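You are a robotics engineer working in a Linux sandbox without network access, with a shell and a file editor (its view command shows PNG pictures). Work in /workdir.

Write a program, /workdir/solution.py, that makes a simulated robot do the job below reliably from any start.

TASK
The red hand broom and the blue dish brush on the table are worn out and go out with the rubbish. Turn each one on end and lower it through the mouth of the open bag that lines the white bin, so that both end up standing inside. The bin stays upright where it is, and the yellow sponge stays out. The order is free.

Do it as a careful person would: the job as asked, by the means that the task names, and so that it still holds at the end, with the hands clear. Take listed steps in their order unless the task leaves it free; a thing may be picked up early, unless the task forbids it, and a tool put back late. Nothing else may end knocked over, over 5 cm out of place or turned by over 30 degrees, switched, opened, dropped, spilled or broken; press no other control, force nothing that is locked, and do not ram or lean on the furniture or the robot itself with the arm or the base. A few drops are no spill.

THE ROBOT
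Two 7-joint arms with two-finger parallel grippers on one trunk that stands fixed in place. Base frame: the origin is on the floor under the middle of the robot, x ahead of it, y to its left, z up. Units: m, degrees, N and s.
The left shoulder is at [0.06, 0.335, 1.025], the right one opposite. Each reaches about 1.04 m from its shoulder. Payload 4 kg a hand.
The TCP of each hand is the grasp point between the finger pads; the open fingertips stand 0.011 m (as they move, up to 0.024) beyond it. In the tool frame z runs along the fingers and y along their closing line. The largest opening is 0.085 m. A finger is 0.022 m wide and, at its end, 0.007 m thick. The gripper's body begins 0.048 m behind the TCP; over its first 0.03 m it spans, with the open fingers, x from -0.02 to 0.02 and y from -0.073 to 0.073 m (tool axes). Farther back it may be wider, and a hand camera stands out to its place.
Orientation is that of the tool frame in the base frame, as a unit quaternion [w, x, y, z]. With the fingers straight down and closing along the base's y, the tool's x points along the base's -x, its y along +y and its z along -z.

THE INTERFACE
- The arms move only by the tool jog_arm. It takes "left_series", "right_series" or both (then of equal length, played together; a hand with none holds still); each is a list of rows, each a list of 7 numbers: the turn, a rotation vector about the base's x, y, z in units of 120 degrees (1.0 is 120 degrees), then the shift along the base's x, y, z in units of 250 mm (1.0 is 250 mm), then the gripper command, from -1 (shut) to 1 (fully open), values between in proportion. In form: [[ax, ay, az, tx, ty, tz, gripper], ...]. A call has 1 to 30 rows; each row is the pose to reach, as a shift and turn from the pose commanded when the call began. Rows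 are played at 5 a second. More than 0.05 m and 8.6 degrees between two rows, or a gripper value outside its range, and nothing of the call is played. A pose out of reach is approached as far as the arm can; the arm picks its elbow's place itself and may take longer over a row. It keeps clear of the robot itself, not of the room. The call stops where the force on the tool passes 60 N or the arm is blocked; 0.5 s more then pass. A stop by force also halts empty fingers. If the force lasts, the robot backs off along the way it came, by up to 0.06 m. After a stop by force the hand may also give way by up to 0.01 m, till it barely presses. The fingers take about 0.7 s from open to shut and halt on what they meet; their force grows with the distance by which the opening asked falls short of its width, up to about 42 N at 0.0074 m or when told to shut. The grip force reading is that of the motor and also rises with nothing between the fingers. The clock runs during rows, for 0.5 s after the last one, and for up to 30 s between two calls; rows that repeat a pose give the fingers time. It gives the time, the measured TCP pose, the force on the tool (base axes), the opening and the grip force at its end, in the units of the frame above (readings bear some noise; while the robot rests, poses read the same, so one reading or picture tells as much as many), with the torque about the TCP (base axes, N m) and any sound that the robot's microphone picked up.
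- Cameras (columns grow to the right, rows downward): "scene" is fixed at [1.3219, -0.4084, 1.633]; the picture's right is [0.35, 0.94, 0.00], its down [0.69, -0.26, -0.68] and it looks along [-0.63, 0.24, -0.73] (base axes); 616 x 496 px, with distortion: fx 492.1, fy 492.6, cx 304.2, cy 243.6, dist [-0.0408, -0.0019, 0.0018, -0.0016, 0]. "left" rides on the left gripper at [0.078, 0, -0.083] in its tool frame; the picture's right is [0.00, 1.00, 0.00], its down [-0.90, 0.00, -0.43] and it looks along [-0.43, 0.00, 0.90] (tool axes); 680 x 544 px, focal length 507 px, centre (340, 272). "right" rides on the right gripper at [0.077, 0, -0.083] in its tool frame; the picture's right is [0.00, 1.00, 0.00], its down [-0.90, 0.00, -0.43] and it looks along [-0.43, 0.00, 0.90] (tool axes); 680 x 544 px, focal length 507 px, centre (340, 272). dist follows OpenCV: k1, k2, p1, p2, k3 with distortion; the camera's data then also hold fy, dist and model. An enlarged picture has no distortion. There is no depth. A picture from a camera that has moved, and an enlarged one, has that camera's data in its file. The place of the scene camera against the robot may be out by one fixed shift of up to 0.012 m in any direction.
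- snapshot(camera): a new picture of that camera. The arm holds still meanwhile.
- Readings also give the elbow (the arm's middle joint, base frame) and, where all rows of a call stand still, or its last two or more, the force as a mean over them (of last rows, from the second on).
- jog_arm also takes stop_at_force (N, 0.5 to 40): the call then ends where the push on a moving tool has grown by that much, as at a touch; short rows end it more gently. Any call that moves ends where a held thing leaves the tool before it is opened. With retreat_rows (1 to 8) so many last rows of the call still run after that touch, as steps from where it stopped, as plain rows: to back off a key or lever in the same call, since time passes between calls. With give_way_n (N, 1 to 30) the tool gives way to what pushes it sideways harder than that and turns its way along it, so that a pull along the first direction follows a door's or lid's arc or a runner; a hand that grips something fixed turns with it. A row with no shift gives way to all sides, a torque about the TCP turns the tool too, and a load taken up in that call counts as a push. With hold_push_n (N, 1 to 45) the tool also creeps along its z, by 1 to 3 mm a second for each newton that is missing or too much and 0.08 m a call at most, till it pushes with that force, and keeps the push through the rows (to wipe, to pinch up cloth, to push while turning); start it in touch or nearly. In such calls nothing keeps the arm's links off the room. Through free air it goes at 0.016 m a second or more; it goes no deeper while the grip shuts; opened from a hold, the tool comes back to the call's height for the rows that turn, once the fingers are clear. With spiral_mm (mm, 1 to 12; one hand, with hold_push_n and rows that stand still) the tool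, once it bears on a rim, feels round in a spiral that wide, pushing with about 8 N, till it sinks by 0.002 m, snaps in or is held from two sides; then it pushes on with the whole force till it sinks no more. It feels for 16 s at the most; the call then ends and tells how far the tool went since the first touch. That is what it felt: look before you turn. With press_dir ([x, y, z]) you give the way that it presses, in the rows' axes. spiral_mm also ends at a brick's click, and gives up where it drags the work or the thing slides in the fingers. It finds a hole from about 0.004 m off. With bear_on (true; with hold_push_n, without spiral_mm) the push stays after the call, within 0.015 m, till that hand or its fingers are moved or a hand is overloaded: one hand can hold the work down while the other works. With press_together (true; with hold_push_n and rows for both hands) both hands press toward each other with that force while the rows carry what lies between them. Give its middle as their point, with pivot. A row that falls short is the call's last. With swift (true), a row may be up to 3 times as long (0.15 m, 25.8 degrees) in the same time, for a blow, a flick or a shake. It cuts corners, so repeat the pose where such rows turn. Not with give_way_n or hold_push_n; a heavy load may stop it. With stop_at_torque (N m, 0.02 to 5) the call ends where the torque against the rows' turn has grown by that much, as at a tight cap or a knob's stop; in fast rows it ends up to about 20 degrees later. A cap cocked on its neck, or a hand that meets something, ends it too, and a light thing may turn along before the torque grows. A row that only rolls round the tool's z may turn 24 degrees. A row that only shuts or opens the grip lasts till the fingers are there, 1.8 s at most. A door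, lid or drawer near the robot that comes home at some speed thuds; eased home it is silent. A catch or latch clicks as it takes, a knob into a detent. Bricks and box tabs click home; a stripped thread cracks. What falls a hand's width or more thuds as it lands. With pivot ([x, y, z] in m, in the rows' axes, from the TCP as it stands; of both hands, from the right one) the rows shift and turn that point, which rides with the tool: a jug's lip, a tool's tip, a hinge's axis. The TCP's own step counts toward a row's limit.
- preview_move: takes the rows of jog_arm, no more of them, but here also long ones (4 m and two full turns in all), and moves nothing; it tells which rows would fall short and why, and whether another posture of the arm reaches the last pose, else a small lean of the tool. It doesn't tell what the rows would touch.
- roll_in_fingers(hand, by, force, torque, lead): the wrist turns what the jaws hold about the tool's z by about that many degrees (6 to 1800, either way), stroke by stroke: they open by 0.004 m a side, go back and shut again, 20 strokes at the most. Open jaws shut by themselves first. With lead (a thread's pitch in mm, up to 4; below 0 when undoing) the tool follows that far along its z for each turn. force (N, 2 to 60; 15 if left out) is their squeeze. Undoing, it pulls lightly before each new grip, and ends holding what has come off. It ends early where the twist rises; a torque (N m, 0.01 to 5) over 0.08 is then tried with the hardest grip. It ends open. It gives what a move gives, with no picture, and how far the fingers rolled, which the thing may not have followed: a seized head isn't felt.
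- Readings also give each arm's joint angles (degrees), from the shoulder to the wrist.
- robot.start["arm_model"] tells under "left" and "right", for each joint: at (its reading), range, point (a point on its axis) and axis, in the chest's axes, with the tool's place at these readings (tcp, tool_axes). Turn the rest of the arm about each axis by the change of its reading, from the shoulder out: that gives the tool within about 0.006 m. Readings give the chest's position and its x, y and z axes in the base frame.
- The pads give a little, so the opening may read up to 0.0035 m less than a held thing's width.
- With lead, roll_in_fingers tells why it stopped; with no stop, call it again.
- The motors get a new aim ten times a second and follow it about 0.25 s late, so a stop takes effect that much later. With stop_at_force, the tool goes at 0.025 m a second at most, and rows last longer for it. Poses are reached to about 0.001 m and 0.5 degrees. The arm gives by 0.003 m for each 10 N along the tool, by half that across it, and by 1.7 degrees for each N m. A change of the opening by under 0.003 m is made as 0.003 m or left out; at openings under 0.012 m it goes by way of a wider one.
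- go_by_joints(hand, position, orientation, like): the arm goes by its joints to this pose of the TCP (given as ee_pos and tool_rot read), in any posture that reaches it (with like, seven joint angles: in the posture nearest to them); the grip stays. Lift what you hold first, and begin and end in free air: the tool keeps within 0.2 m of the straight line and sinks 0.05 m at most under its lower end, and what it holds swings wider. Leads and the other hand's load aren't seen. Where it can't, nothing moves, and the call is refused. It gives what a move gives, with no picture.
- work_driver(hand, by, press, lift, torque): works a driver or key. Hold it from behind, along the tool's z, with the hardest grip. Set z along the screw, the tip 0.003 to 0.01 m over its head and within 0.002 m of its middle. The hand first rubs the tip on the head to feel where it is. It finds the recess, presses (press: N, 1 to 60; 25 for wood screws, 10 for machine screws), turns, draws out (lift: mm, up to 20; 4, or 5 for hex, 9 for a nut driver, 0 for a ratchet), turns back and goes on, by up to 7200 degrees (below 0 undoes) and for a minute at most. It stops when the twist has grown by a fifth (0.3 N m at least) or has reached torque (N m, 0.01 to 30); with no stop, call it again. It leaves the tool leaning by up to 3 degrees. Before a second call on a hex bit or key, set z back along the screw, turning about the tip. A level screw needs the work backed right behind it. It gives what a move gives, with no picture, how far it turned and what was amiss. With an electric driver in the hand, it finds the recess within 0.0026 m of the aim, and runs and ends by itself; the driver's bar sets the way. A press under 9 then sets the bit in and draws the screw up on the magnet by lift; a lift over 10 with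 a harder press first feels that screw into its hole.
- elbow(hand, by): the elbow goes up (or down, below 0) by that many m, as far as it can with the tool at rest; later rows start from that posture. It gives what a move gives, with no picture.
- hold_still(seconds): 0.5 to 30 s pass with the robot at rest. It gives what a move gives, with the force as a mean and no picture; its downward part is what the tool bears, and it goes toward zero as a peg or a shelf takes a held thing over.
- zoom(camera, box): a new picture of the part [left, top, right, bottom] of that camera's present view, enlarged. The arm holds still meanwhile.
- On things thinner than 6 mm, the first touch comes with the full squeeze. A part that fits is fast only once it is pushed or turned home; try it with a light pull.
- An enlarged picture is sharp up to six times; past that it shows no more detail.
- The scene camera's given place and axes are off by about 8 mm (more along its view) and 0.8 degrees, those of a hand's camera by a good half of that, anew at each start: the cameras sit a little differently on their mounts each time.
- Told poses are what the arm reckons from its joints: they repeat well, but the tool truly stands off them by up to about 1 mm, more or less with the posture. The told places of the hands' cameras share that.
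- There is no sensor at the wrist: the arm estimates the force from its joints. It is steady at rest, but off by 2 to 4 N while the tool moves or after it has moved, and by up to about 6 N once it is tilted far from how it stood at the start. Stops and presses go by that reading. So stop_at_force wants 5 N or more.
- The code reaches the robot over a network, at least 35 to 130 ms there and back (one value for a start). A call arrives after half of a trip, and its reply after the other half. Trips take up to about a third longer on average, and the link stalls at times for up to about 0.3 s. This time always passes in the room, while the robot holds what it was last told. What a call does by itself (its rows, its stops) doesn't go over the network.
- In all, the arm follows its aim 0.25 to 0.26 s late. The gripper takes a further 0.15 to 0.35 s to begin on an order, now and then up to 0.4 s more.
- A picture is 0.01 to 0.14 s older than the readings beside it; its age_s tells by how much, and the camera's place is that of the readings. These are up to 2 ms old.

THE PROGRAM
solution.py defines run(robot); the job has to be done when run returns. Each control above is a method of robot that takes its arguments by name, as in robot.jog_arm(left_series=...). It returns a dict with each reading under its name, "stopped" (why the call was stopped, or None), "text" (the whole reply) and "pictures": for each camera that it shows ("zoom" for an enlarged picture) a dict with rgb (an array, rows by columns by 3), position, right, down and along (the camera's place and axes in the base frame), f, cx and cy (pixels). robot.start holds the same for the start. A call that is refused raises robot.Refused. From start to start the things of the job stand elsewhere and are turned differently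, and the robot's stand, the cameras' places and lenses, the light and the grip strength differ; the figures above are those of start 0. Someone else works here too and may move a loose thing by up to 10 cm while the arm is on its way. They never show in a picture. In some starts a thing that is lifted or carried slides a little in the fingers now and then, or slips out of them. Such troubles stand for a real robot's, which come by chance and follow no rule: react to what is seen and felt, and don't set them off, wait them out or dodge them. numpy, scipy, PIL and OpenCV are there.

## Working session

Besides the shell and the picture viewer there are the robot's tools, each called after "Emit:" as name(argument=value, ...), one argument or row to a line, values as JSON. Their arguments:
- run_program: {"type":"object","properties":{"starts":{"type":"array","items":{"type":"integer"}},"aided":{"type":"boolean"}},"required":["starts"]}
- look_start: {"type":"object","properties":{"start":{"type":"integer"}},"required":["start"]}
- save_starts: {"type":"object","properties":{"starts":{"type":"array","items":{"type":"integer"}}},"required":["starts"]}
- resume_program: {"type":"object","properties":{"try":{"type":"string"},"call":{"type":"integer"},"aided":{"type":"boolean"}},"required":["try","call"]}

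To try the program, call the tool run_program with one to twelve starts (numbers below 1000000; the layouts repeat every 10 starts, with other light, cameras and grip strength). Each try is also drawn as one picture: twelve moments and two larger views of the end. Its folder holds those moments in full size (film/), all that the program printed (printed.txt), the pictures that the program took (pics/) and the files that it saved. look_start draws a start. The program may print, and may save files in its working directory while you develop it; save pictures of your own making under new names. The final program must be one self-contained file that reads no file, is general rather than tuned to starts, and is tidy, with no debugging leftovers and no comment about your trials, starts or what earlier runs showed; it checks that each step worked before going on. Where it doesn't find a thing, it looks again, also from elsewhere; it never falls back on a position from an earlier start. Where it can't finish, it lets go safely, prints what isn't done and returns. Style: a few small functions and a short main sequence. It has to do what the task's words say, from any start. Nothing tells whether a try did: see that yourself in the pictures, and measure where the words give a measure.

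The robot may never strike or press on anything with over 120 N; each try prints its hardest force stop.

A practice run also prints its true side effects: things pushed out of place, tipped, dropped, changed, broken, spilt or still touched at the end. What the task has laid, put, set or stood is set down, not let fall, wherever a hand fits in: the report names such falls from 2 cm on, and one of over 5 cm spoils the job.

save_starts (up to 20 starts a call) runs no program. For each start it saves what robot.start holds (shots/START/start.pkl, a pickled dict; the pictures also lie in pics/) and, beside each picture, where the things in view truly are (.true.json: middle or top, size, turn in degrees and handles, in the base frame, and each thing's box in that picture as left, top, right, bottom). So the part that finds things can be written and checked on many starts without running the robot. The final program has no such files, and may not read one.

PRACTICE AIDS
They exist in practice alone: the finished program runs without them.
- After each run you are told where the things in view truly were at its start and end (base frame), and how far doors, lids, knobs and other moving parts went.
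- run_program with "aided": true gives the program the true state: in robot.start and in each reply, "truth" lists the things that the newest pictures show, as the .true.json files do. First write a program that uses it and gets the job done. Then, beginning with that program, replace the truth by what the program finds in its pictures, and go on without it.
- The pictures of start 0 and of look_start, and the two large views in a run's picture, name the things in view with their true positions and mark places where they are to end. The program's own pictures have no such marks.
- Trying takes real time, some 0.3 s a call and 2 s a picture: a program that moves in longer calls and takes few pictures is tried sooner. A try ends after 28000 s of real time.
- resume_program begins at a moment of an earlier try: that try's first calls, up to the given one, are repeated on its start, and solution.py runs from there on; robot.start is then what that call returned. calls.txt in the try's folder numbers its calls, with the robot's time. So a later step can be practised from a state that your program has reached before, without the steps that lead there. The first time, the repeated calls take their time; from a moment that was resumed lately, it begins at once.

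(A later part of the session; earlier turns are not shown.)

```bash
cd /workdir; cat dev/p1_model.py dev/p2_plan.py
```

```text
"""Stand the red hand broom and the blue dish brush on end in the lined bin.

Each tool is taken at a slant by the end of its handle, so that the hand can follow it through
the mouth of the bag and set it down on the bottom. A tool that cannot be taken like that is
first laid down again, turned, on a free part of the table.
"""
from contextlib import contextmanager, suppress
from dataclasses import dataclass, replace
from itertools import product

import cv2
import numpy as np
from scipy.spatial.transform import Rotation

# ---------------------------------------------------------------- shapes (m); balls are x, y, z, r

TABLE_Z, BOTTOM_Z, RIM_Z = 0.75, 0.754, 1.11
MOUTH = np.array([0.131, 0.096])                   # inner half sizes of the bin at its rim
NOOK = (0.11, 0.075, 0)                            # where a handle rests in a corner of the bin
TAPER, CORNER, CUFF = 0.028, 0.035, 0.014
WORK_AREA = np.array([[0.63, -0.53], [1.0, 0.53]])  # the part of the table that things are laid on
FALL_AREA = np.array([[0.58, -0.64], [0.96, 0.64]])  # the part from which they can be picked up again
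SIDE_WALL_Y = -0.70
UP = np.array([0.0, 0.0, 1.0])
HANDS = ("left", "right")
CAMERAS = {"left": 0.002, "right": 0.002, "scene": 0.013}   # how far each may sit off its told place
RNG = np.random.default_rng(0)


def chain(*knots, step):
    """Balls in a row through the given ones."""
    runs = [np.linspace(a, b, int(np.linalg.norm(np.subtract(a, b)[:3]) / step) + 1, endpoint=False)
            for a, b in zip(knots, knots[1:])]
    return np.vstack(runs + [knots[-1]])


def mirrored(balls):
    return np.vstack([balls, np.multiply(balls, [1, -1, 1, 1])])


def hand_balls(opening):
    y = opening / 2
    side = [(0.008, y + 0.004, 0.02, 0.0035), (-0.008, y + 0.004, 0.02, 0.0035), (0, y + 0.005, 0.003, 0.012),
            (0, y + 0.01, -0.016, 0.015), (0, y / 2 + 0.033, -0.037, 0.017), (0, y / 4 + 0.044, -0.057, 0.018),
            (0, 0.053, -0.078, 0.018), (0, 0.02, -0.075, 0.025), (0.065, 0.033, -0.154, 0.018)]
    camera = [(0.081, 0, -0.1, 0.02), (0.055, 0, -0.115, 0.01), (0.065, 0, -0.154, 0.018), (-0.04, 0, -0.103, 0.021)]
    wrist = chain((0, 0, -0.125, 0.04), (0, 0, -0.275, 0.04), (0, 0, -0.31, 0.055), step=0.026)
    return np.vstack([mirrored(side), camera, wrist])


@dataclass(eq=False)
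class Tool:
    """A brush in its own frame: x runs from the handle to the head, the bristles point along -z."""
    name: str
    colour: str
    ribs: list             # rows of balls that, with their mirror images, make up the plastic
    bristles: np.ndarray
    rolls: tuple           # how it can be rolled when it lies on the table
    handle_end: tuple      # where it is held to be put into the bin
    holds: list            # where it can be held to be laid down again, the best first
    poise: float           # the slope toward its bristles at which it balances on its head
    lean: float            # how much more it has to slope to settle into a corner; 0 if it stands unaided
    pose: np.ndarray = None

    def __post_init__(self):
        self.plastic = mirrored(np.vstack([chain(*rib, step=0.007) for rib in self.ribs]))
        self.balls = np.vstack([mirrored(chain(*rib, step=0.03)) for rib in self.ribs] + [self.bristles])

    def propped(self):
        """Whether it leans on something and does not lie."""
        return bool(abs(self.pose[2, 0]) > 0.35)

    def rest(self, roll):
        """The pose in which it lies on the table with that roll, heading along x."""
        poses = pose(turn=euler("YX", np.arange(-15, 15), roll))
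        poses = raised(poses, TABLE_Z - lowest(placed(poses, self.balls)))
        return poses[placed(poses, self.balls)[..., 2].mean(-1).argmin()]


def new_tools():
    circle = np.array([(np.cos(a), np.sin(a), 0, 0) for a in np.radians(range(0, 360, 45))])
    dish = Tool("dish brush", "blue",
                [[(-0.118, 0, -0.0102, 0.0102), (-0.1, 0.003, -0.01, 0.0085), (-0.05, 0.0025, -0.006, 0.0093),
                  (0, 0.0005, 0.005, 0.008), (0.05, 0.001, 0.0133, 0.007), (0.098, 0.004, 0.0103, 0.0085)],
                 list((0.0955, 0, 0.0085, 0.008) + 0.0125 * circle[:5])],
                (0.097, 0, -0.01, 0.01) + 0.015 * circle,
                (0, 100, -100, 150, -150), (-0.095, 0, -0.009),
                [(0.015, 0, 0.008), (-0.04, 0, -0.003), (0.06, 0, 0.013), (-0.095, 0, -0.009)], 0.13, 0.1)
    broom = Tool("hand broom", "red",
                 [[(-0.136, 0, 0.029, 0.006), (-0.12, 0.002, 0.028, 0.009), (-0.002, 0.002, 0.021, 0.0095)],
                  [(-0.014, 0.009, 0.015, 0.008), (0.1, 0.009, 0.015, 0.008), (0.133, 0.005, 0.015, 0.008)]],
                 np.vstack([chain((0, 0, z, 0.018), (0.124, 0, z, 0.018), step=0.03) for z in (-0.021, 0)]),
                 (0, 90, -90, 180), (-0.104, 0, 0.027),
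                 [(-0.045, 0, 0.023), (0.03, 0, 0.012), (-0.11, 0, 0.027), (0.1, 0, 0.012)], 0.09, 0.0)
    return [dish, broom]


# ---------------------------------------------------------------- geometry; poses are 4 x 4 matrices

def pose(position=(0, 0, 0), turn=np.eye(3)):
    position = np.asarray(position, float)
    out = np.zeros(np.broadcast_shapes(position.shape[:-1], np.shape(turn)[:-2]) + (4, 4))
    out[..., :3, :3], out[..., :3, 3], out[..., 3, 3] = turn, position, 1
    return out


def about(axis, degrees):
    """Turns about a unit axis."""
    k, angle = np.cross(np.eye(3), axis), np.radians(degrees)[..., None, None]
    return np.eye(3) + np.sin(angle) * k + (1 - np.cos(angle)) * (k @ k)


def euler(axes, *degrees):
    """Turns about the named axes of the moving frame, one after the other."""
    turn = np.eye(3)
    for axis, angle in zip(axes, degrees):
        turn = turn @ about(np.eye(3)["XYZ".index(axis)], angle)
    return turn


def placed(frame, balls):
    """Balls or points given in a frame (or in many), in the base frame."""
    balls = np.atleast_2d(balls)
    centres = balls[:, :3] @ np.swapaxes(frame[..., :3, :3], -1, -2) + frame[..., None, :3, 3]
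    return np.concatenate([centres, np.broadcast_to(balls[:, 3:], centres.shape[:-1] + (balls.shape[1] - 3,))], -1)


def place_of(frame):
    """x, y and heading."""
    return frame[0, 3], frame[1, 3], np.degrees(np.arctan2(frame[1, 0], frame[0, 0]))


def lowest(balls):
    return (balls[..., 2] - balls[..., 3]).min(-1)


def raised(frame, height):
    return pose(np.multiply.outer(height, UP)) @ frame


def apart(a, b):
    """Distance (m) and angle (degrees) between two poses."""
    turn = Rotation.from_matrix(a[:3, :3] @ b[:3, :3].T)
    return np.linalg.norm(a[:3, 3] - b[:3, 3]), np.degrees(turn.magnitude())


def on_table(point):
    return 0.48 < point[0] < 1.25 and abs(point[1]) < 0.78


def excess(x):
    return np.maximum(x, 0)


def beyond_lining(points, bin_pose):
    """How far points lie outside the bin's inner wall, measured level; below 0 inside."""
    local = np.abs((points[..., :2] - bin_pose[:2, 3]) @ bin_pose[:2, :2])
    inset = TAPER * np.clip((RIM_Z - points[..., 2]) / (RIM_Z - BOTTOM_Z), 0, 1)
    u, v = (local[..., i] - MOUTH[i] + inset + CORNER for i in (0, 1))
    return np.hypot(excess(u), excess(v)) + np.minimum(np.maximum(u, v), 0) - CORNER


def gap_to_bin(balls, bin_pose, keep="outside"):
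    """The room that balls have, if they are to stay outside the bin, inside it, or just off its wall."""
    out, above = beyond_lining(balls, bin_pose), balls[..., 2] - RIM_Z
    level = {"outside": out - CUFF, "inside": -out, "wall": np.maximum(out - CUFF, -out)}[keep]
    return np.where(above > 0, np.hypot(excess(level), above), np.maximum(level, above)) - balls[..., 3]


def gap_between(balls, others):
    squares = (balls[..., :3] ** 2).sum(-1)[..., None] - 2 * balls[..., :3] @ others[:, :3].T + (others[:, :3] ** 2).sum(-1)
    return (np.sqrt(excess(squares)) - others[:, 3]).min(-1, initial=1.0) - balls[..., 3]


@dataclass
class Room:
    """What an arm has to keep clear of."""
    bin_pose: np.ndarray
    things: np.ndarray

    def gap(self, balls):
        wall = balls[..., 1] - balls[..., 3] - SIDE_WALL_Y
        return np.min([wall, gap_to_bin(balls, self.bin_pose), gap_between(balls, self.things)], (0, -1))


class Arm:
    """Kinematics of one arm, for many postures (degrees) at once."""

    def __init__(self, hand, start):
        model = {key: np.array(value) for key, value in start["arm_model"][hand].items()}
        chest = pose(start["chest position"], np.transpose(start["chest axes"]))
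        self.hand, self.side = hand, 1 if hand == "left" else -1
        self.zero, self.points = model["at"], placed(chest, model["point"])
        self.axes = [chest[:3, :3] @ axis / np.linalg.norm(axis) for axis in model["axis"]]
        self.tool = chest @ pose(model["tcp"], Rotation.from_matrix(model["tool_axes"].T).as_matrix())
        self.low, self.high = model["range"].T + [[15, 10, 15, 10, 15, 8, 12], [-15, -10, -15, -6, -15, -8, -12]]

    def reach(self, q):
        """The tool's pose and the elbow's place."""
        frame = np.eye(4)
        for i, (axis, point) in enumerate(zip(self.axes, self.points)):
            turn = about(axis, q[..., i] - self.zero[i])
            frame = frame @ pose(point - turn @ point, turn)
            if i == 3:
                elbow = placed(frame, point)[..., 0, :]
        return frame @ self.tool, elbow

    def body(self, q, opening):
        """The tool's pose, and the hand and forearm as balls."""
        tool, elbow = self.reach(q)
        balls = placed(tool, hand_balls(opening))
        share = np.linspace(0.2, 1, 5)[:, None]
        forearm = balls[..., -1:, :] * (1 - share) + np.insert(elbow, 3, 0.055, -1)[..., None, :] * share
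        return tool, np.concatenate([balls, forearm], -2)

    def overrun(self, q):
        return excess(q - self.high) + excess(self.low - q)

    def usual(self, swivel=0, roll=0):
        """A posture with the elbow up, to start a search from."""
        return np.array([-swivel, 25, self.side * 1.2 * swivel, 75, 0, 55, roll], float)


# ---------------------------------------------------------------- planning

WIDEST, OPEN, RELEASE, HOLDING = 0.085, 0.066, 0.044, 0.024     # finger openings
LIFT, MARGIN = 0.06, 0.014                        # how high a tool is lifted; the room a hand needs
LONGEST_REACH = 0.715                             # from the shoulder to the wrist


class Trouble(Exception):
    """A step that did not work."""


class DeadEnd(Trouble):
    """A trouble that trying again does not mend."""


def joined(*parts):
    """Residuals side by side; the first part gives the number of guesses."""
    return np.concatenate([part.reshape(parts[0].shape[:2] + (-1,)) for part in parts], -1)


def descend(residuals, q, rounds=40):
    """Damped least squares from many guesses at once; gives the results and their costs."""
    q = np.array(q, float)
    unit = np.eye(q.shape[1])
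    nudges = np.vstack([0 * unit[0], 0.01 * unit])[:, None, :]
    r, damping = residuals(q + nudges), np.full(len(q), 1e-5)
    for _ in range(rounds):
        slope = np.moveaxis(r[1:] - r[0], 0, 1) / 0.01
        normal = slope @ np.swapaxes(slope, 1, 2) + damping[:, None, None] * unit
        trial = q - np.linalg.solve(normal, slope @ r[0][..., None])[..., 0]
        r_trial = residuals(trial + nudges)
        better = (r_trial[0] ** 2).sum(-1) < (r[0] ** 2).sum(-1)
        q[better], r[:, better] = trial[better], r_trial[:, better]
        damping *= np.where(better, 0.4, 5)
    return q, (r[0] ** 2).sum(-1)


def posture_for(arm, target, seeds=None):
    """A posture with a high elbow that puts the tool at the target, or None."""
    if seeds is None:
        seeds = [arm.usual(swivel, roll) for swivel, roll in product((-35, 0, 35), (-140, 0, 140))]

    def residuals(q):
        tool, elbow = arm.reach(q)
        return joined((tool - target)[..., :3, :] * [0.2, 0.2, 0.2, 1], 0.01 * arm.overrun(q),
                      0.02 * (elbow[..., 2] - 1.45), 1e-5 * q)

    q, cost = descend(residuals, seeds)
    best = q[cost.argmin()]
    distance, angle = apart(arm.reach(best)[0], target)
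    return best if distance < 0.003 and angle < 1.5 and arm.overrun(best).max() < 2 else None


def within_reach(arm, tools):
    wrist = tools[..., :3, 3] - 0.31 * tools[..., :3, 2]
    return np.linalg.norm(wrist - arm.points[1], axis=-1) < LONGEST_REACH


def hover(grasp):
    """The pose above and behind a grasp from which the hand sees the handle and comes down."""
    return pose(0.055 * UP - 0.07 * grasp[..., :3, 2]) @ grasp


def grasps(tool, spot, pitches, camera_sides, skews=(0,), depth=0.0):
    """Hand poses on a spot of the handle, the best first. Pitch is the angle from the fingers' line to the head."""
    point = placed(tool.pose, spot)[0] - depth * UP
    rolls = (0, 12, -12, 22, -22, 32, -32) + (60, -60, 90, -90, 120, -120, 150, -150, 180) * tool.propped()
    skew, roll, pitch, side = np.transpose(list(product(skews, rolls, pitches, camera_sides)))
    turn = euler("ZYXYZ", place_of(tool.pose)[2] + skew, -np.degrees(np.arcsin(tool.pose[2, 0])), roll, 90 + pitch, side)
    poses = pose(point - 0.003 * turn[:, :, 2], turn)
    lift = excess(TABLE_Z + 0.0015 - lowest(placed(poses, hand_balls(OPEN))))
    poses = raised(poses, lift)
    astride = gap_between(placed(poses, hand_balls(OPEN)), placed(tool.pose, tool.balls)).min(-1) > 0.003
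    return poses[astride & (lift <= max(0.013, min(0.018, lift[0] + 0.002)))]


def hold_of(tool, grasp):
    """The tool's pose in the hand once the pads have turned it square to their closing line."""
    along, across = grasp[:3, 1] @ tool.pose[:3, 0], grasp[:3, 1] @ np.cross(UP, tool.pose[:3, 0])
    skew = np.degrees(np.arctan2(along * np.sign(across), abs(across) + 1e-6))
    return np.linalg.inv(pose(grasp[:3, 3], about(UP, skew) @ grasp[:3, :3])) @ tool.pose


def free_grasps(arm, poses, room):
    """Which of the grasps are in reach and leave the hand room, on the way down too."""
    way = np.stack([poses, hover(poses), raised(poses, LIFT)])
    balls = placed(way, hand_balls(OPEN))
    return (within_reach(arm, way) & (room.gap(balls) > MARGIN) & (lowest(balls) > TABLE_Z - 0.002)).all(0)


def approach(arm, grasp, room, seeds=None):
    """The posture above a grasp from which the arm can come down to it, or None."""
    low = posture_for(arm, grasp, seeds)
    high = None if low is None else posture_for(arm, hover(grasp), [low])
    if high is not None and room.gap(arm.body(np.array([low, high]), OPEN)[1]).min() > MARGIN - 0.002:
        return high
    return None


def end_grasps(tool):
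    """Grasps that point the tool away from the hand's camera, as the way into the bin needs it."""
    if placed(tool.pose, tool.handle_end)[0, 2] > TABLE_Z + 0.04:
        return grasps(tool, tool.handle_end, (54, 47), (0,), depth=0.0095)
    return grasps(tool, tool.handle_end, (43, 49, 55), (0,))


def plan_end_grasp(arm, tool, room):
    """A grasp on the end of the handle with the posture above it, or None."""
    poses = end_grasps(tool)
    for grasp in poses[free_grasps(arm, poses, room)]:
        q = approach(arm, grasp, room)
        if q is not None:
            return grasp, q
    return None


def ways_to_lie(tool):
    """The tool as it lies or, if it leans on something, as it could be laid down."""
    x, y, heading = place_of(tool.pose)
    spot = pose([x, y, 0], euler("Z", heading))
    return [replace(tool, pose=spot @ tool.rest(roll)) for roll in tool.rolls] if tool.propped() else [tool]


def better_places(arm, lying, next_grasp, room):
    """Poses on the table in which the arm can take a lying tool by the given grasp, the best first."""
    low, high = WORK_AREA
    x, y, heading = np.transpose(list(product(np.arange(low[0], 0.82, 0.03), np.arange(low[1], high[1], 0.04), range(-180, 180, 15))))
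    turn = (heading - place_of(lying.pose)[2] + 180) % 360 - 180
    moves = pose(np.column_stack([x, y, 0 * x]), euler("Z", turn)) @ pose(-lying.pose[:3, 3] * [1, 1, 0])
    balls = placed(moves @ lying.pose, lying.balls)
    feet = balls[:, balls[0, :, 2] - balls[0, :, 3] < TABLE_Z + 0.012, :2]
    room_left = np.minimum(room.gap(balls), room.gap(placed(moves @ next_grasp, hand_balls(OPEN))))
    good = ((feet > low) & (feet < high)).all((1, 2)) & (room_left > 0.04)
    good[good] = free_grasps(arm, pose([0.02, 0, 0]) @ moves[good] @ next_grasp, room)
    cost = np.hypot(x - lying.pose[0, 3], y - lying.pose[1, 3]) + 2 * excess(0.08 - room_left) + np.abs(x - 0.68)
    cost += 0.001 * (np.abs(turn) + np.abs(heading) + 5 * excess(np.abs(heading) - 60))
    return moves[good][np.argsort(cost[good])] @ lying.pose


def plan_relaying(arms, tool, places, room):
    """A way to lay the tool at one of the places: the arm, its grasp and posture, and the same for the new place; or None."""
    for skews, hold, arm in product([(0,), (22, -22, 42, -42)], tool.holds, arms):
        poses = grasps(tool, hold, (90, 75, 105, 60, 120, 45, 135, 32, 148), (0, 180), skews)
        for grasp in poses[free_grasps(arm, poses, room)][:30]:
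            targets = places[:300] @ np.linalg.inv(hold_of(tool, grasp))
            targets = targets[free_grasps(arm, targets, room)][:3]
            q = approach(arm, grasp, room) if len(targets) else None
            for target in () if q is None else targets:
                q_new = approach(arm, target, room)
                if q_new is not None and np.abs(q_new - q).max() < 230:
                    return arm, grasp, q, target, q_new
    return None


def plan_insertion(arm, tool, held, bin_pose, contents, near=None):
    """Postures from above the mouth down to the bottom of the bin, the gap left under the tool, and a cost.

    A tool that cannot stand unaided ends leaning toward a corner near its foot, which keeps it on end."""
    head, tail = tool.balls[:, 0].max(), tool.balls[:, 0].min()
    ends = [(head, 0, 0.01), (tail, 0, 0.01 + tool.poise * (head - tail))]
    middle = bin_pose[:3, 3] * [1, 1, 0] + BOTTOM_Z * UP
    u, v, facing = np.transpose(list(product((1, -1), (1, -1), (-80, -40, 0, 40, 80))))
    corner = placed(bin_pose, np.column_stack([u, v, 0 * u]) * NOOK)
    aim = (corner if tool.lean else 0.8 * middle + 0.2 * corner)[:, :2]
    facing = euler("Z", facing)[:, :, 0]

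    def stance(frame):
        foot, top = np.moveaxis(placed(frame @ held, ends), -2, 0)
        return foot, (top - foot) / (head - tail)

    def rough(q):
        frame = arm.reach(q)[0]
        foot, axis = stance(frame)
        return joined(foot - middle - 0.13 * UP, 0.1 * (axis - UP), 0.04 * (frame[..., :3, 2] - facing),
                      0.02 * arm.overrun(q), 1e-4 * q[..., [2, 4, 6]])

    def fit(q, height, margin):
        frame, body = arm.body(q, RELEASE)
        load = placed(frame @ held, tool.balls)
        gaps = np.concatenate([gap_to_bin(body, bin_pose, "wall"), gap_to_bin(load, bin_pose, "inside") + 0.005], -1)
        crowding = excess(0.03 - gap_between(np.concatenate([body, load], -2), contents))
        return frame, joined(excess(margin - gaps), 12 * excess(0.012 - gaps), 4 * (lowest(load) - height),
                             crowding, 0.02 * arm.overrun(q))

    def standing(q):
        frame, common = fit(q, BOTTOM_Z, 0.022)
        foot, axis = stance(frame)
        fall = aim - foot[..., :2]
        lean = tool.lean * fall / np.linalg.norm(fall, axis=-1, keepdims=True)
        return joined(common, 0.4 * (axis[..., :2] - lean), 0.35 * fall, 1e-4 * q[..., [2, 4, 6]])

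    seeds = descend(rough, [arm.usual()] * len(corner))[0]
    if near is not None:
        seeds[::5] = near
    q, cost = descend(standing, seeds, rounds=80)
    cost = np.sqrt(cost)
    best = (cost if near is None else cost + 2e-4 * np.abs(q - near).max(-1)).argmin()
    DEBUG.update(corner=corner[best,:2], costs=cost.reshape(4, -1).min(1))
    path = [q[best]]
    bottom = lowest(placed(arm.reach(path[0])[0] @ held, tool.balls))
    for height in np.linspace(bottom, RIM_Z + 0.04, 14)[1:]:
        def rising(q):
            frame, common = fit(q, height, min(0.035, 0.022 + 0.15 * (height - bottom)))
            foot, axis = stance(frame)
            return joined(common, 8e-4 * (q - path[-1]), 0.03 * axis[..., :2], 0.1 * (foot - middle)[..., :2] * (height > 1))

        path.append(descend(rising, [path[-1]], rounds=20)[0][0])
    return np.array(path[::-1]), bottom - BOTTOM_Z, cost[best]


def fall_risk(load, room):
    """The chance that a carried tool, should it slip, would leave the table, get out of reach or hit something.

    On end it topples any way. Held level it falls straight from a small height, but from higher up it swings far back."""
    axis, middle = load[..., 0, :3] - load[..., -1, :3], load[..., :3].mean(-2)
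    axis /= np.linalg.norm(axis, axis=-1, keepdims=True)
    height, level, steep = excess(lowest(load) - TABLE_Z)[..., None], axis[..., :2], axis[..., 2:] ** 2
    landing = middle[..., :2] + (0.15 * steep + 0.15 * height) * level
    scatter = np.hypot(0.02 + 0.08 * steep + 0.15 * height * (1 - steep / 2), 0.22 * np.tanh(height / 0.2) * level * (1 - steep))
    margins = np.array([landing - FALL_AREA[0], FALL_AREA[1] - landing])
    astray = (0.5 - 0.5 * np.tanh(margins / scatter)).sum((0, -1))
    aside = np.minimum(beyond_lining(load, room.bin_pose), gap_between(load * [1, 1, 0, 1], room.things * [1, 1, 0, 1]))
    return astray + 0.25 * (1 - np.tanh(aside / scatter.mean(-1, keepdims=True))).mean(-1)


def plan_route(arm, q0, q1, room, load=None):
    """Postures from q0 to q1 that keep clear of the room; a load (balls, tool frame) is carried where it would fall safely."""
    share, waves = np.linspace(0, 1, 25)[:, None], np.arange(1, 4 if load is None else 7)
    line, bends = q0 + share * (q1 - q0), np.sin(np.pi * share * waves) / waves

    def judge(shape):
        path = line + bends @ shape.reshape(shape.shape[:-1] + (-1, 7))
        frame, balls = arm.body(path, OPEN if load is None else HOLDING)
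        risk = 0 * path[..., 0]
        if load is not None:
            carried = placed(frame, load)
            strides = np.linalg.norm(np.gradient(frame, axis=-3) * [0.2, 0.2, 0.2, 1], axis=(-1, -2))
            risk, balls = strides * fall_risk(carried, room), np.concatenate([balls, carried], -2)
        gap = np.minimum(room.gap(balls), lowest(balls) - TABLE_Z + 0.015)
        return path, gap, joined(np.diff(path, axis=-2) / 55, 22 * excess(0.055 - gap), 10 * np.sqrt(risk), 0.2 * arm.overrun(path))

    for spread in (12, 25, 45):
        shapes = spread * np.linspace(0, 1, 200)[:, None] * RNG.standard_normal((200, 7 * len(waves)))
        shapes = shapes[np.argsort((judge(shapes[None])[2][0] ** 2).sum(-1))[:3]]
        shapes, cost = descend(lambda shape: judge(shape)[2], shapes, rounds=20)
        path, gap = (part[0, cost.argmin()] for part in judge(shapes[None])[:2])
        DEBUG.update(rc=cost)
        if gap.min() > min(0.025, gap[0] - 0.004, gap[-1] - 0.004):
            return path
    raise Trouble(f"no free way for the {arm.hand} arm")


def lookout(arm, aside=0.0):
    """The posture in which the hand waits, high up, and its camera sees the table."""
    return posture_for(arm, pose([0.48, (0.36 + aside) * arm.side, 1.36], euler("ZYZ", (100 * aside - 12) * arm.side, 128, 180)))


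def over_bin(arm, bin_pose):
    """A posture in which the hand's camera sees the bottom of the bin, or None."""
    dx, dy, _ = bin_pose[:3, 3] - arm.points[1]
    heading = pose(bin_pose[:3, 3], euler("Z", np.degrees(np.arctan2(dy, dx))))
    return posture_for(arm, heading @ pose([-0.08, 0, RIM_Z + 0.1], euler("YZ", 136, 180)))
```

```bash
cd /workdir; cat dev/p3_vision.py dev/p4_rig.py
```

```text
# ---------------------------------------------------------------- seeing

CLEAR = 12      # the least contrast at which the bin counts as found


class View:
    """A picture as log tones, freed of distortion; `error` is how far its camera may sit off (m)."""

    def __init__(self, picture, error, shift=0.0):
        lens = np.array([[picture["f"], 0, picture["cx"]], [0, picture.get("fy", picture["f"]), picture["cy"]], [0, 0, 1]])
        rgb = cv2.undistort(np.ascontiguousarray(picture["rgb"]), lens, np.array(picture.get("dist", np.zeros(5)), float))
        self.tones = np.log(cv2.GaussianBlur(rgb.astype(np.float32), (0, 0), 0.9) + 3)
        self.matrix = lens @ np.array([picture["right"], picture["down"], picture["along"]])
        self.position, self.error = np.array(picture["position"]) + shift, error

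    def doubt(self, point):
        """How far off a point may appear (m)."""
        return np.hypot(self.error, 0.008 * np.linalg.norm(point - self.position))

    def sample(self, image, points):
        """What the image holds where the points appear; nan outside it."""
        u, v, depth = np.moveaxis((points[..., :3] - self.position) @ self.matrix.T, -1, 0)
        u, v = (np.rint(w / np.maximum(depth, 1e-3)).astype(int) for w in (u, v))
        seen = (depth > 0.01) & (u >= 0) & (v >= 0) & (u < image.shape[1]) & (v < image.shape[0])
        return np.where(seen, image[v * seen, u * seen], np.nan)

    def rays(self, pixels):
        rays = np.insert(np.asarray(pixels, float), 2, 1, -1) @ np.linalg.inv(self.matrix).T
        return rays / np.linalg.norm(rays, axis=-1, keepdims=True)

    def on_level(self, pixels, height):
        rays = self.rays(pixels)
        return self.position + rays * (height - self.position[2]) / np.minimum(rays[..., 2:], -1e-3)


def camera_shift(sights):
    """How far a hand's camera sits off its told place (tool frame), from views of its open fingertips."""
    y, tip = 0.0427, 0.0097
    edges = [(np.linspace((0.011, y + 0.002, tip), (0.011, y + 0.0055, tip), 5), (1, 0, 0.7)),
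             (np.linspace((0.007, y, tip), (-0.007, y, tip), 6), (0, -1, 0)),
             (np.linspace((-0.011, y, tip - 0.005), (-0.011, y, -0.012), 6), (0, -1, 0)),
             (np.linspace((0.011, y + 0.007, tip - 0.002), (0.011, y + 0.007, tip - 0.006), 3), (0, 1, 0))]
    sides = np.array([np.vstack([(edge + np.multiply(normal, step)) * [1, side, 1] for edge, normal in edges for side in (1, -1)])
                      for step in (1, -1)])
    edge, normal = sides.mean(0), (sides[0] - sides[1]) / 2
    shift = np.zeros(3)
    for step, count in ((0.0014, 15), (0.0005, 5)):
        shifts = shift + step * np.array(list(product(range(-count, count + 1), repeat=3)))
        scores = -(shifts ** 2).sum(-1) / 0.015 ** 2
        for (view, hand), channel in product(sights, (0, 2)):
            outside, inside = (view.sample(view.tones[..., channel], placed(hand, edge + side * 0.8 * step * normal) - (shifts @ hand[:3, :3].T)[:, None])
                               for side in (1, -1))
            scores = scores + np.nansum(np.minimum(np.abs(outside - inside), 0.3), -1)
        shift = shifts[scores.argmax()]
    return shift


def rim_line(offset):
    """Points round the bin's mouth, that far outside its inner edge, in the bin's frame."""
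    half, radius = MOUTH - CORNER, CORNER + offset
    quarter = [(x, half[1] + radius) for x in np.linspace(0.01, half[0], 5)] + [half + 0.707 * radius] \
        + [(half[0] + radius, y) for y in np.linspace(0.01, half[1], 4)]
    return np.insert(np.vstack([np.multiply(quarter, signs) for signs in product((1, -1), repeat=2)]), 2, RIM_Z, 1)


def cuff_contrast(views, places):
    """How well the bag's dark cuff shows if the bin stands at x, y, heading."""
    frames = pose(places * [1, 1, 0], euler("Z", places[:, 2]))
    inner, cuff, outer = (placed(frames, rim_line(CUFF * share)).astype(np.float32) for share in (-0.5, 0.5, 1.5))
    total = 0
    for view in views:
        inside, dark, outside = (view.sample(view.tones[..., 0], line) for line in (inner, cuff, outer))
        near_side = ((inner - cuff) * (cuff - view.position)).sum(-1) > 0
        steps = np.clip([outside - dark, (inside - dark) * near_side], 0, 0.35)
        total = total + np.nansum(steps, (0, -1)) * 0.0045 / view.doubt(cuff.mean((0, 1)))
    return total


def find_bin(views, middle=(0.83, 0), reach=(0.28, 0.5)):
    """The bin's pose and how clearly it shows."""
    places = np.array(list(product(*(np.arange(m - r, m + r, 0.012) for m, r in zip(middle, reach)), range(0, 180, 10))))
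    scores = cuff_contrast(views, places)
    place = places[scores.argmax()]
    for steps in ((0.004, 0.004, 2.5), (0.003, 0.003, 1.2)):
        places = place + np.array(list(product(range(-5, 6), repeat=3))) * steps
        scores = cuff_contrast(views, places)
        place = np.average(places, 0, (scores / max(scores.max(), 1e-9)) ** 12 + 1e-9)
    return pose(place * [1, 1, 0], euler("Z", place[2])), scores.max()


def patches(view, colour):
    """The mask of a colour, and the outlines of its largest patches."""
    r, g, b = np.moveaxis(view.tones, -1, 0)
    green = g - np.maximum(r, b)
    tint = {"blue": b - r - 2 * excess(green), "red": 0.75 * (r - g - 0.7 * excess(g - b)), "green": 1.5 * green}[colour]
    contrast = cv2.morphologyEx(cv2.blur(tint, (3, 3)), cv2.MORPH_TOPHAT, np.ones((101, 101)))
    core = cv2.erode(tint, np.ones((3, 3)))
    sure = (core > max(0.29, 0.6 * core.max())) | ((core > 0) & (contrast > 1.1))
    likely = (tint > max(0.16, 0.4 * core.max())) | ((tint > -0.4) & (contrast > 0.72))
    _, labels = cv2.connectedComponents(cv2.morphologyEx(np.uint8(likely), cv2.MORPH_CLOSE, np.ones((5, 5))))
    mask = np.uint8(np.isin(labels, labels[sure]) & (labels > 0))
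    close_up = cv2.dilate(cv2.distanceTransform(mask, cv2.DIST_L2, 3), np.ones((201, 201))) > 32
    mask = np.where(close_up, cv2.morphologyEx(mask, cv2.MORPH_OPEN, np.ones((17, 17))), mask)
    outlines = sorted(cv2.findContours(mask, cv2.RETR_EXTERNAL, cv2.CHAIN_APPROX_NONE)[0], key=len, reverse=True)
    size = np.array(mask.shape[::-1])
    outlines = [line[((line > 2) & (line < size - 3)).all(-1)] for line in outlines[:5]]
    return mask, [line for line in outlines if len(line) > 24]


def behind_bristles(tool, frames, eye):
    """Which balls of the plastic the bristles hide from an eye."""
    sight = placed(np.linalg.inv(frames), eye) - tool.plastic[:, :3]
    ahead = tool.plastic[:, :3] + 0.018 * sight / np.linalg.norm(sight, axis=-1, keepdims=True)
    return gap_between(np.insert(ahead, 3, 0, -1), tool.bristles) < 0


def sightings(tool, views, wanted=lambda view, line: True):
    """The views that show the tool's colour, each with its mask and the wanted outlines."""
    found = [(view, *patches(view, tool.colour)) for view in views]
    found = [(view, mask, [line for line in lines if wanted(view, line)]) for view, mask, lines in found]
    return [sighting for sighting in found if sighting[2]]


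def through_mouth(view, line, bin_pose):
    return view.position[2] > RIM_Z and np.median(beyond_lining(view.on_level(line, RIM_Z), bin_pose)) < 0.005


def fit_tool(tool, seen, guesses, gap=lambda balls: 0 * balls[..., 0]):
    """The pose in which the tool matches its outlines best, or None if too little of it shows there.

    A guess is a pose, a frame in which it may shift and turn, by about how much (m, degrees), and a handicap.
    `gap` tells the room that balls have, which rules out poses that go through a wall."""
    if not seen or not guesses:
        return None
    seen = [(view, mask, np.vstack(lines)) for view, mask, lines in seen]
    guesses, centres, spread, handicap = map(np.array, zip(*guesses))
    rays = np.array([view.rays(line[np.linspace(0, len(line) - 1, 70).astype(int)]) for view, _, line in seen])
    weights = np.array([[min(0.6, len(line) / 400)] for _, _, line in seen])
    eyes = np.array([view.position for view, _, _ in seen])
    play = [[view.doubt(guesses[0, :3, 3])] for view, _, _ in seen]
    relative = np.linalg.inv(centres) @ guesses

    def unpack(p):
        step = p[..., :6] * spread
        frames = centres @ pose(step[..., :3], euler("ZYX", step[..., 5], step[..., 4], step[..., 3])) @ relative
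        return frames, p[..., 6:].reshape(p.shape[:-1] + (-1, 3)) * play

    def misfit(p, scale):
        frames, shifts = unpack(p)
        turn, balls = frames[..., :3, :3], tool.plastic
        along = rays @ turn[..., None, :, :]
        feet = ((eyes + shifts - frames[..., None, :3, 3]) @ turn)[..., None, :]
        feet = feet - (feet * along).sum(-1, keepdims=True) * along
        squares = (balls[:, :3] ** 2).sum(-1) - 2 * feet[0] @ balls[:, :3].T - (along[0] @ balls[:, :3].T) ** 2
        nearest = balls[(np.sqrt(excess(squares + (feet[0] ** 2).sum(-1, keepdims=True))) - balls[:, 3]).argmin(-1)]
        gaps = np.linalg.norm(np.cross(nearest[..., :3] - feet, along), axis=-1) - nearest[..., 3]
        return joined(weights * gaps / np.hypot(gaps, scale) * np.where(gaps < 0, 0.7, 1), p)

    p = np.zeros((len(guesses), 6 + 3 * len(seen)))
    for scale in (0.025, 0.008, 0.003):
        p, cost = descend(lambda p: misfit(p, scale), p, rounds=9)
    frames, shifts = unpack(p)
    shown, agreed = [], []
    for (view, mask, _), shift in zip(seen, np.moveaxis(shifts, 1, 0)):
        shown.append(view.sample(mask, placed(frames, tool.plastic)[..., :3] - shift[:, None]))
        agreed.append(np.where(behind_bristles(tool, frames, view.position), 0.8 * (shown[-1] >= 0), shown[-1] > 0))
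    score = cost + handicap - 15 * np.max(agreed, 0).mean(-1) + 200 * excess(-0.025 - gap(placed(frames, tool.balls)).min(-1))
    best = score.argmin()
    cover = (np.array(shown)[:, best] > 0).any(0).mean()
    DEBUG.update(cost=cost, score=score, cover=cover, best=best, frames=frames, p=p)
    return frames[best] if cover > 0.3 else None


def lying_guess(frame, handicap):
    return frame, pose(frame[:3, 3], euler("Z", place_of(frame)[2])), (0.03, 0.1, 0.001, 5, 0.5, 40), handicap


def lying_guesses(tool, view, line):
    """The tool along a patch on the table, in each way it can lie, with either of its ends at either end of the patch."""
    for roll in tool.rolls:
        rest = tool.rest(roll)
        x, _, z, _ = placed(rest, tool.plastic).T
        points = view.on_level(line, z.mean())[:, :2]
        middle = points.mean(0)
        direction = np.linalg.svd(points - middle, full_matrices=False)[2][0]
        for (dx, dy), end in product((direction, -direction), (min, max)):
            spot = pose([*middle, 0], euler("Z", np.degrees(np.arctan2(dy, dx))))
            yield lying_guess(spot @ pose([0.95 * end((points - middle) @ (dx, dy)) - end(x), 0, 0]) @ rest, roll != 0)


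def standing_guesses(tool, spot, headings, leans, handicap=0):
    """The tool on end at a spot, where it may swing about its foot."""
    for angles in product(headings, leans, (0, 120, 240)):
        frame = spot @ pose(turn=euler("ZYX", *angles))
        frame = raised(frame, BOTTOM_Z - lowest(placed(frame, tool.balls)))
        foot = min(placed(frame, tool.balls), key=lambda ball: ball[2])
        yield frame, pose(foot[:3]), (0.07, 0.07, 0.004, 25, 25, 90), handicap


def find_on_table(tool, views, bin_pose):
    """Where the tool lies or stands on the table or leans on the bin, or None; where it was last seen is the likeliest place."""
    seen = sightings(tool, views, lambda view, line: not through_mouth(view, line, bin_pose))
    guesses = [] if tool.pose is None else [lying_guess(tool.pose, 4 * tool.propped() - 3)]
    for view, line in [(view, line) for view, _, lines in seen for line in lines[:2]]:
        low, high = (view.on_level(line, TABLE_Z + height).mean(0) for height in (0.02, 0.12))
        if on_table(low):
            guesses += lying_guesses(tool, view, line)
        if beyond_lining(high, bin_pose) < 0.15:
            dx, dy, _ = bin_pose[:3, 3] - high
            guesses += standing_guesses(tool, pose(high), [np.degrees(np.arctan2(dy, dx))], (110, -70), 4)
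        elif on_table(high):
            guesses += standing_guesses(tool, pose(high), [0], (90,), 4)
    found = fit_tool(tool, seen, guesses, lambda balls: gap_to_bin(balls, bin_pose))
    return found if found is not None and on_table(found[:3, 3]) else None


def find_in_hand(tool, views, hand, held):
    """The tool's pose in the frame of the hand, where the pads may have rolled it or let it slide or swing; or None."""
    pivot = pose(min(tool.plastic[:, :3], key=lambda point: np.linalg.norm(placed(held, point))) * [1, 0, 1])
    squaring = (np.degrees(np.arctan2(held[1, 2], held[1, 1])) + np.arange(0, 360, 90)) % 360 - 180
    guesses = [(hand @ pose(turn=euler("Y", swing)) @ held @ pivot @ pose(turn=euler("X", roll)) @ np.linalg.inv(pivot),
                hand, (0.008, 0.001, 0.008, 4, 15, 4), abs(swing) / 7 + (roll / 60) ** 2)
               for swing, roll in product((0, -20, 20, -45, 45), (0, *squaring))]
    found = fit_tool(tool, sightings(tool, views), guesses)
    return None if found is None else np.linalg.inv(hand) @ found


def find_in_bin(tool, views, bin_pose):
    """Where the tool stands or lies in the bin, or None."""
    seen = sightings(tool, views, lambda view, line: through_mouth(view, line, bin_pose))
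    guesses = list(standing_guesses(tool, bin_pose, range(0, 360, 90), (105, 150, -75)))
    found = fit_tool(tool, seen, guesses, lambda balls: gap_to_bin(balls, bin_pose, "inside"))
    return found if found is not None and beyond_lining(placed(found, tool.balls), bin_pose).max() < 0.025 else None


def find_sponge(views):
    """Balls round the sponge's green top, or None."""
    for view in sorted(views, key=lambda v: v.error):
        for line in patches(view, "green")[1][:1]:
            points = view.on_level(line[::len(line) // 10], TABLE_Z + 0.03)
            middle = points.mean(0)
            if on_table(middle) and 0.06 < np.ptp(points, axis=0).max() < 0.15:
                return np.insert(middle + 0.8 * (points - middle) - 0.014 * UP, 3, 0.018, 1)
    return None


# ---------------------------------------------------------------- moving

class Rig:
    """The robot with its newest readings."""

    def __init__(self, robot):
        self.robot, self.state = robot, dict(robot.start)
        self.arms = [Arm(hand, robot.start) for hand in HANDS]
        self.command, self.shifts = dict.fromkeys(HANDS, 1.0), {}

    def call(self, control, **arguments):
        try:
            reply = getattr(self.robot, control)(**arguments)
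        except self.robot.Refused as refusal:
            raise Trouble(f"{control} was refused: {refusal}") from refusal
        self.state.update(reply)
        return reply

    def picture(self, camera):
        return self.call("snapshot", camera=camera)["pictures"][camera]

    def calibrate(self, arm, start_pose):
        """Learns where the hand's camera sits, from the open fingers before two backgrounds."""
        pictures = self.robot.start["pictures"][arm.hand], self.picture(arm.hand)
        self.shifts[arm] = camera_shift([(View(picture, 0), hand) for picture, hand in zip(pictures, (start_pose, self.tool(arm)))])

    def look(self):
        shifts = {arm.hand: self.tool(arm)[:3, :3] @ shift for arm, shift in self.shifts.items()}
        return [View(self.picture(camera), error, shifts.get(camera, 0.0)) for camera, error in CAMERAS.items()]

    def tool(self, arm):
        w, x, y, z = self.state[f"{arm.hand}_tool_rot"]
        return pose(self.state[f"{arm.hand}_ee_pos"], Rotation.from_quat([x, y, z, w]).as_matrix())

    def joints(self, arm):
        return np.array(self.state[f"{arm.hand}_joint angles"])

    def holding(self, arm):
        return self.command[arm.hand] < 0 and 0.005 < self.state[f"{arm.hand}_grip_width"] < 0.045 \
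            and self.state[f"{arm.hand}_gripper_force"] > 5

    def fingers(self, arm, opening):
        command = 2 * opening / WIDEST - 1
        if command != self.command[arm.hand]:
            self.command[arm.hand] = command
            self.call("jog_arm", **{f"{arm.hand}_series": [[0.0] * 6 + [command]] * 3})

    def glide(self, arm, poses, pace=1.0, **options):
        """Moves through the poses in straight lines; gives the reason if the arm was stopped."""
        poses = list(poses)
        for _ in range(20):
            origin = here = self.tool(arm)
            rows = []
            while poses and len(rows) < 20:
                distance, angle = apart(here, poses[0])
                steps = max(1, int(np.ceil(max(distance / 0.04, angle / 8) / pace)))
                turn = Rotation.from_matrix(poses[0][:3, :3] @ here[:3, :3].T).as_rotvec() / steps
                here = pose(here[:3, 3] + (poses[0] - here)[:3, 3] / steps, Rotation.from_rotvec(turn).as_matrix() @ here[:3, :3])
                turned = Rotation.from_matrix(here[:3, :3] @ origin[:3, :3].T).as_rotvec(degrees=True)
                rows.append(np.r_[turned / 120, (here - origin)[:3, 3] / 0.25, self.command[arm.hand]].tolist())
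                poses = poses[1:] if steps == 1 else poses
            stopped = self.call("jog_arm", **{f"{arm.hand}_series": rows}, **options)["stopped"]
            if stopped:
                return stopped
            distance, angle = apart(self.tool(arm), here)
            if distance > 0.02 or angle > 8:
                return f"fell short by {distance:.3f} m and {angle:.0f} degrees"
            if not poses:
                break
        return None

    def take_posture(self, arm, q):
        """Swings the elbow to where it was planned, if the arm has chosen another place for it and there is a way."""
        if np.abs(self.joints(arm) - q).max() > 15:
            target = arm.reach(q)[0]
            x, y, z, w = Rotation.from_matrix(target[:3, :3]).as_quat().tolist()
            with suppress(Trouble):
                self.call("go_by_joints", hand=arm.hand, position=target[:3, 3].tolist(), orientation=[w, x, y, z], like=q.tolist())

    def move(self, arm, poses, pace=0.6, **options):
        """A glide that has to get there."""
        stopped = self.glide(arm, poses, pace, **options)
        if stopped:
            raise Trouble(f"the {arm.hand} arm stopped: {stopped}")

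    def travel(self, arm, q, room, load=None):
        """Takes the arm through free air to a posture."""
        path = plan_route(arm, self.joints(arm), q, room, load)
        for part in (path[2:13:2], path[14::2]):
            self.move(arm, arm.reach(part)[0], 1.0)
            self.take_posture(arm, part[-1])
        if load is not None and not self.holding(arm):
            raise Trouble(f"the {arm.hand} hand lost its load")
```

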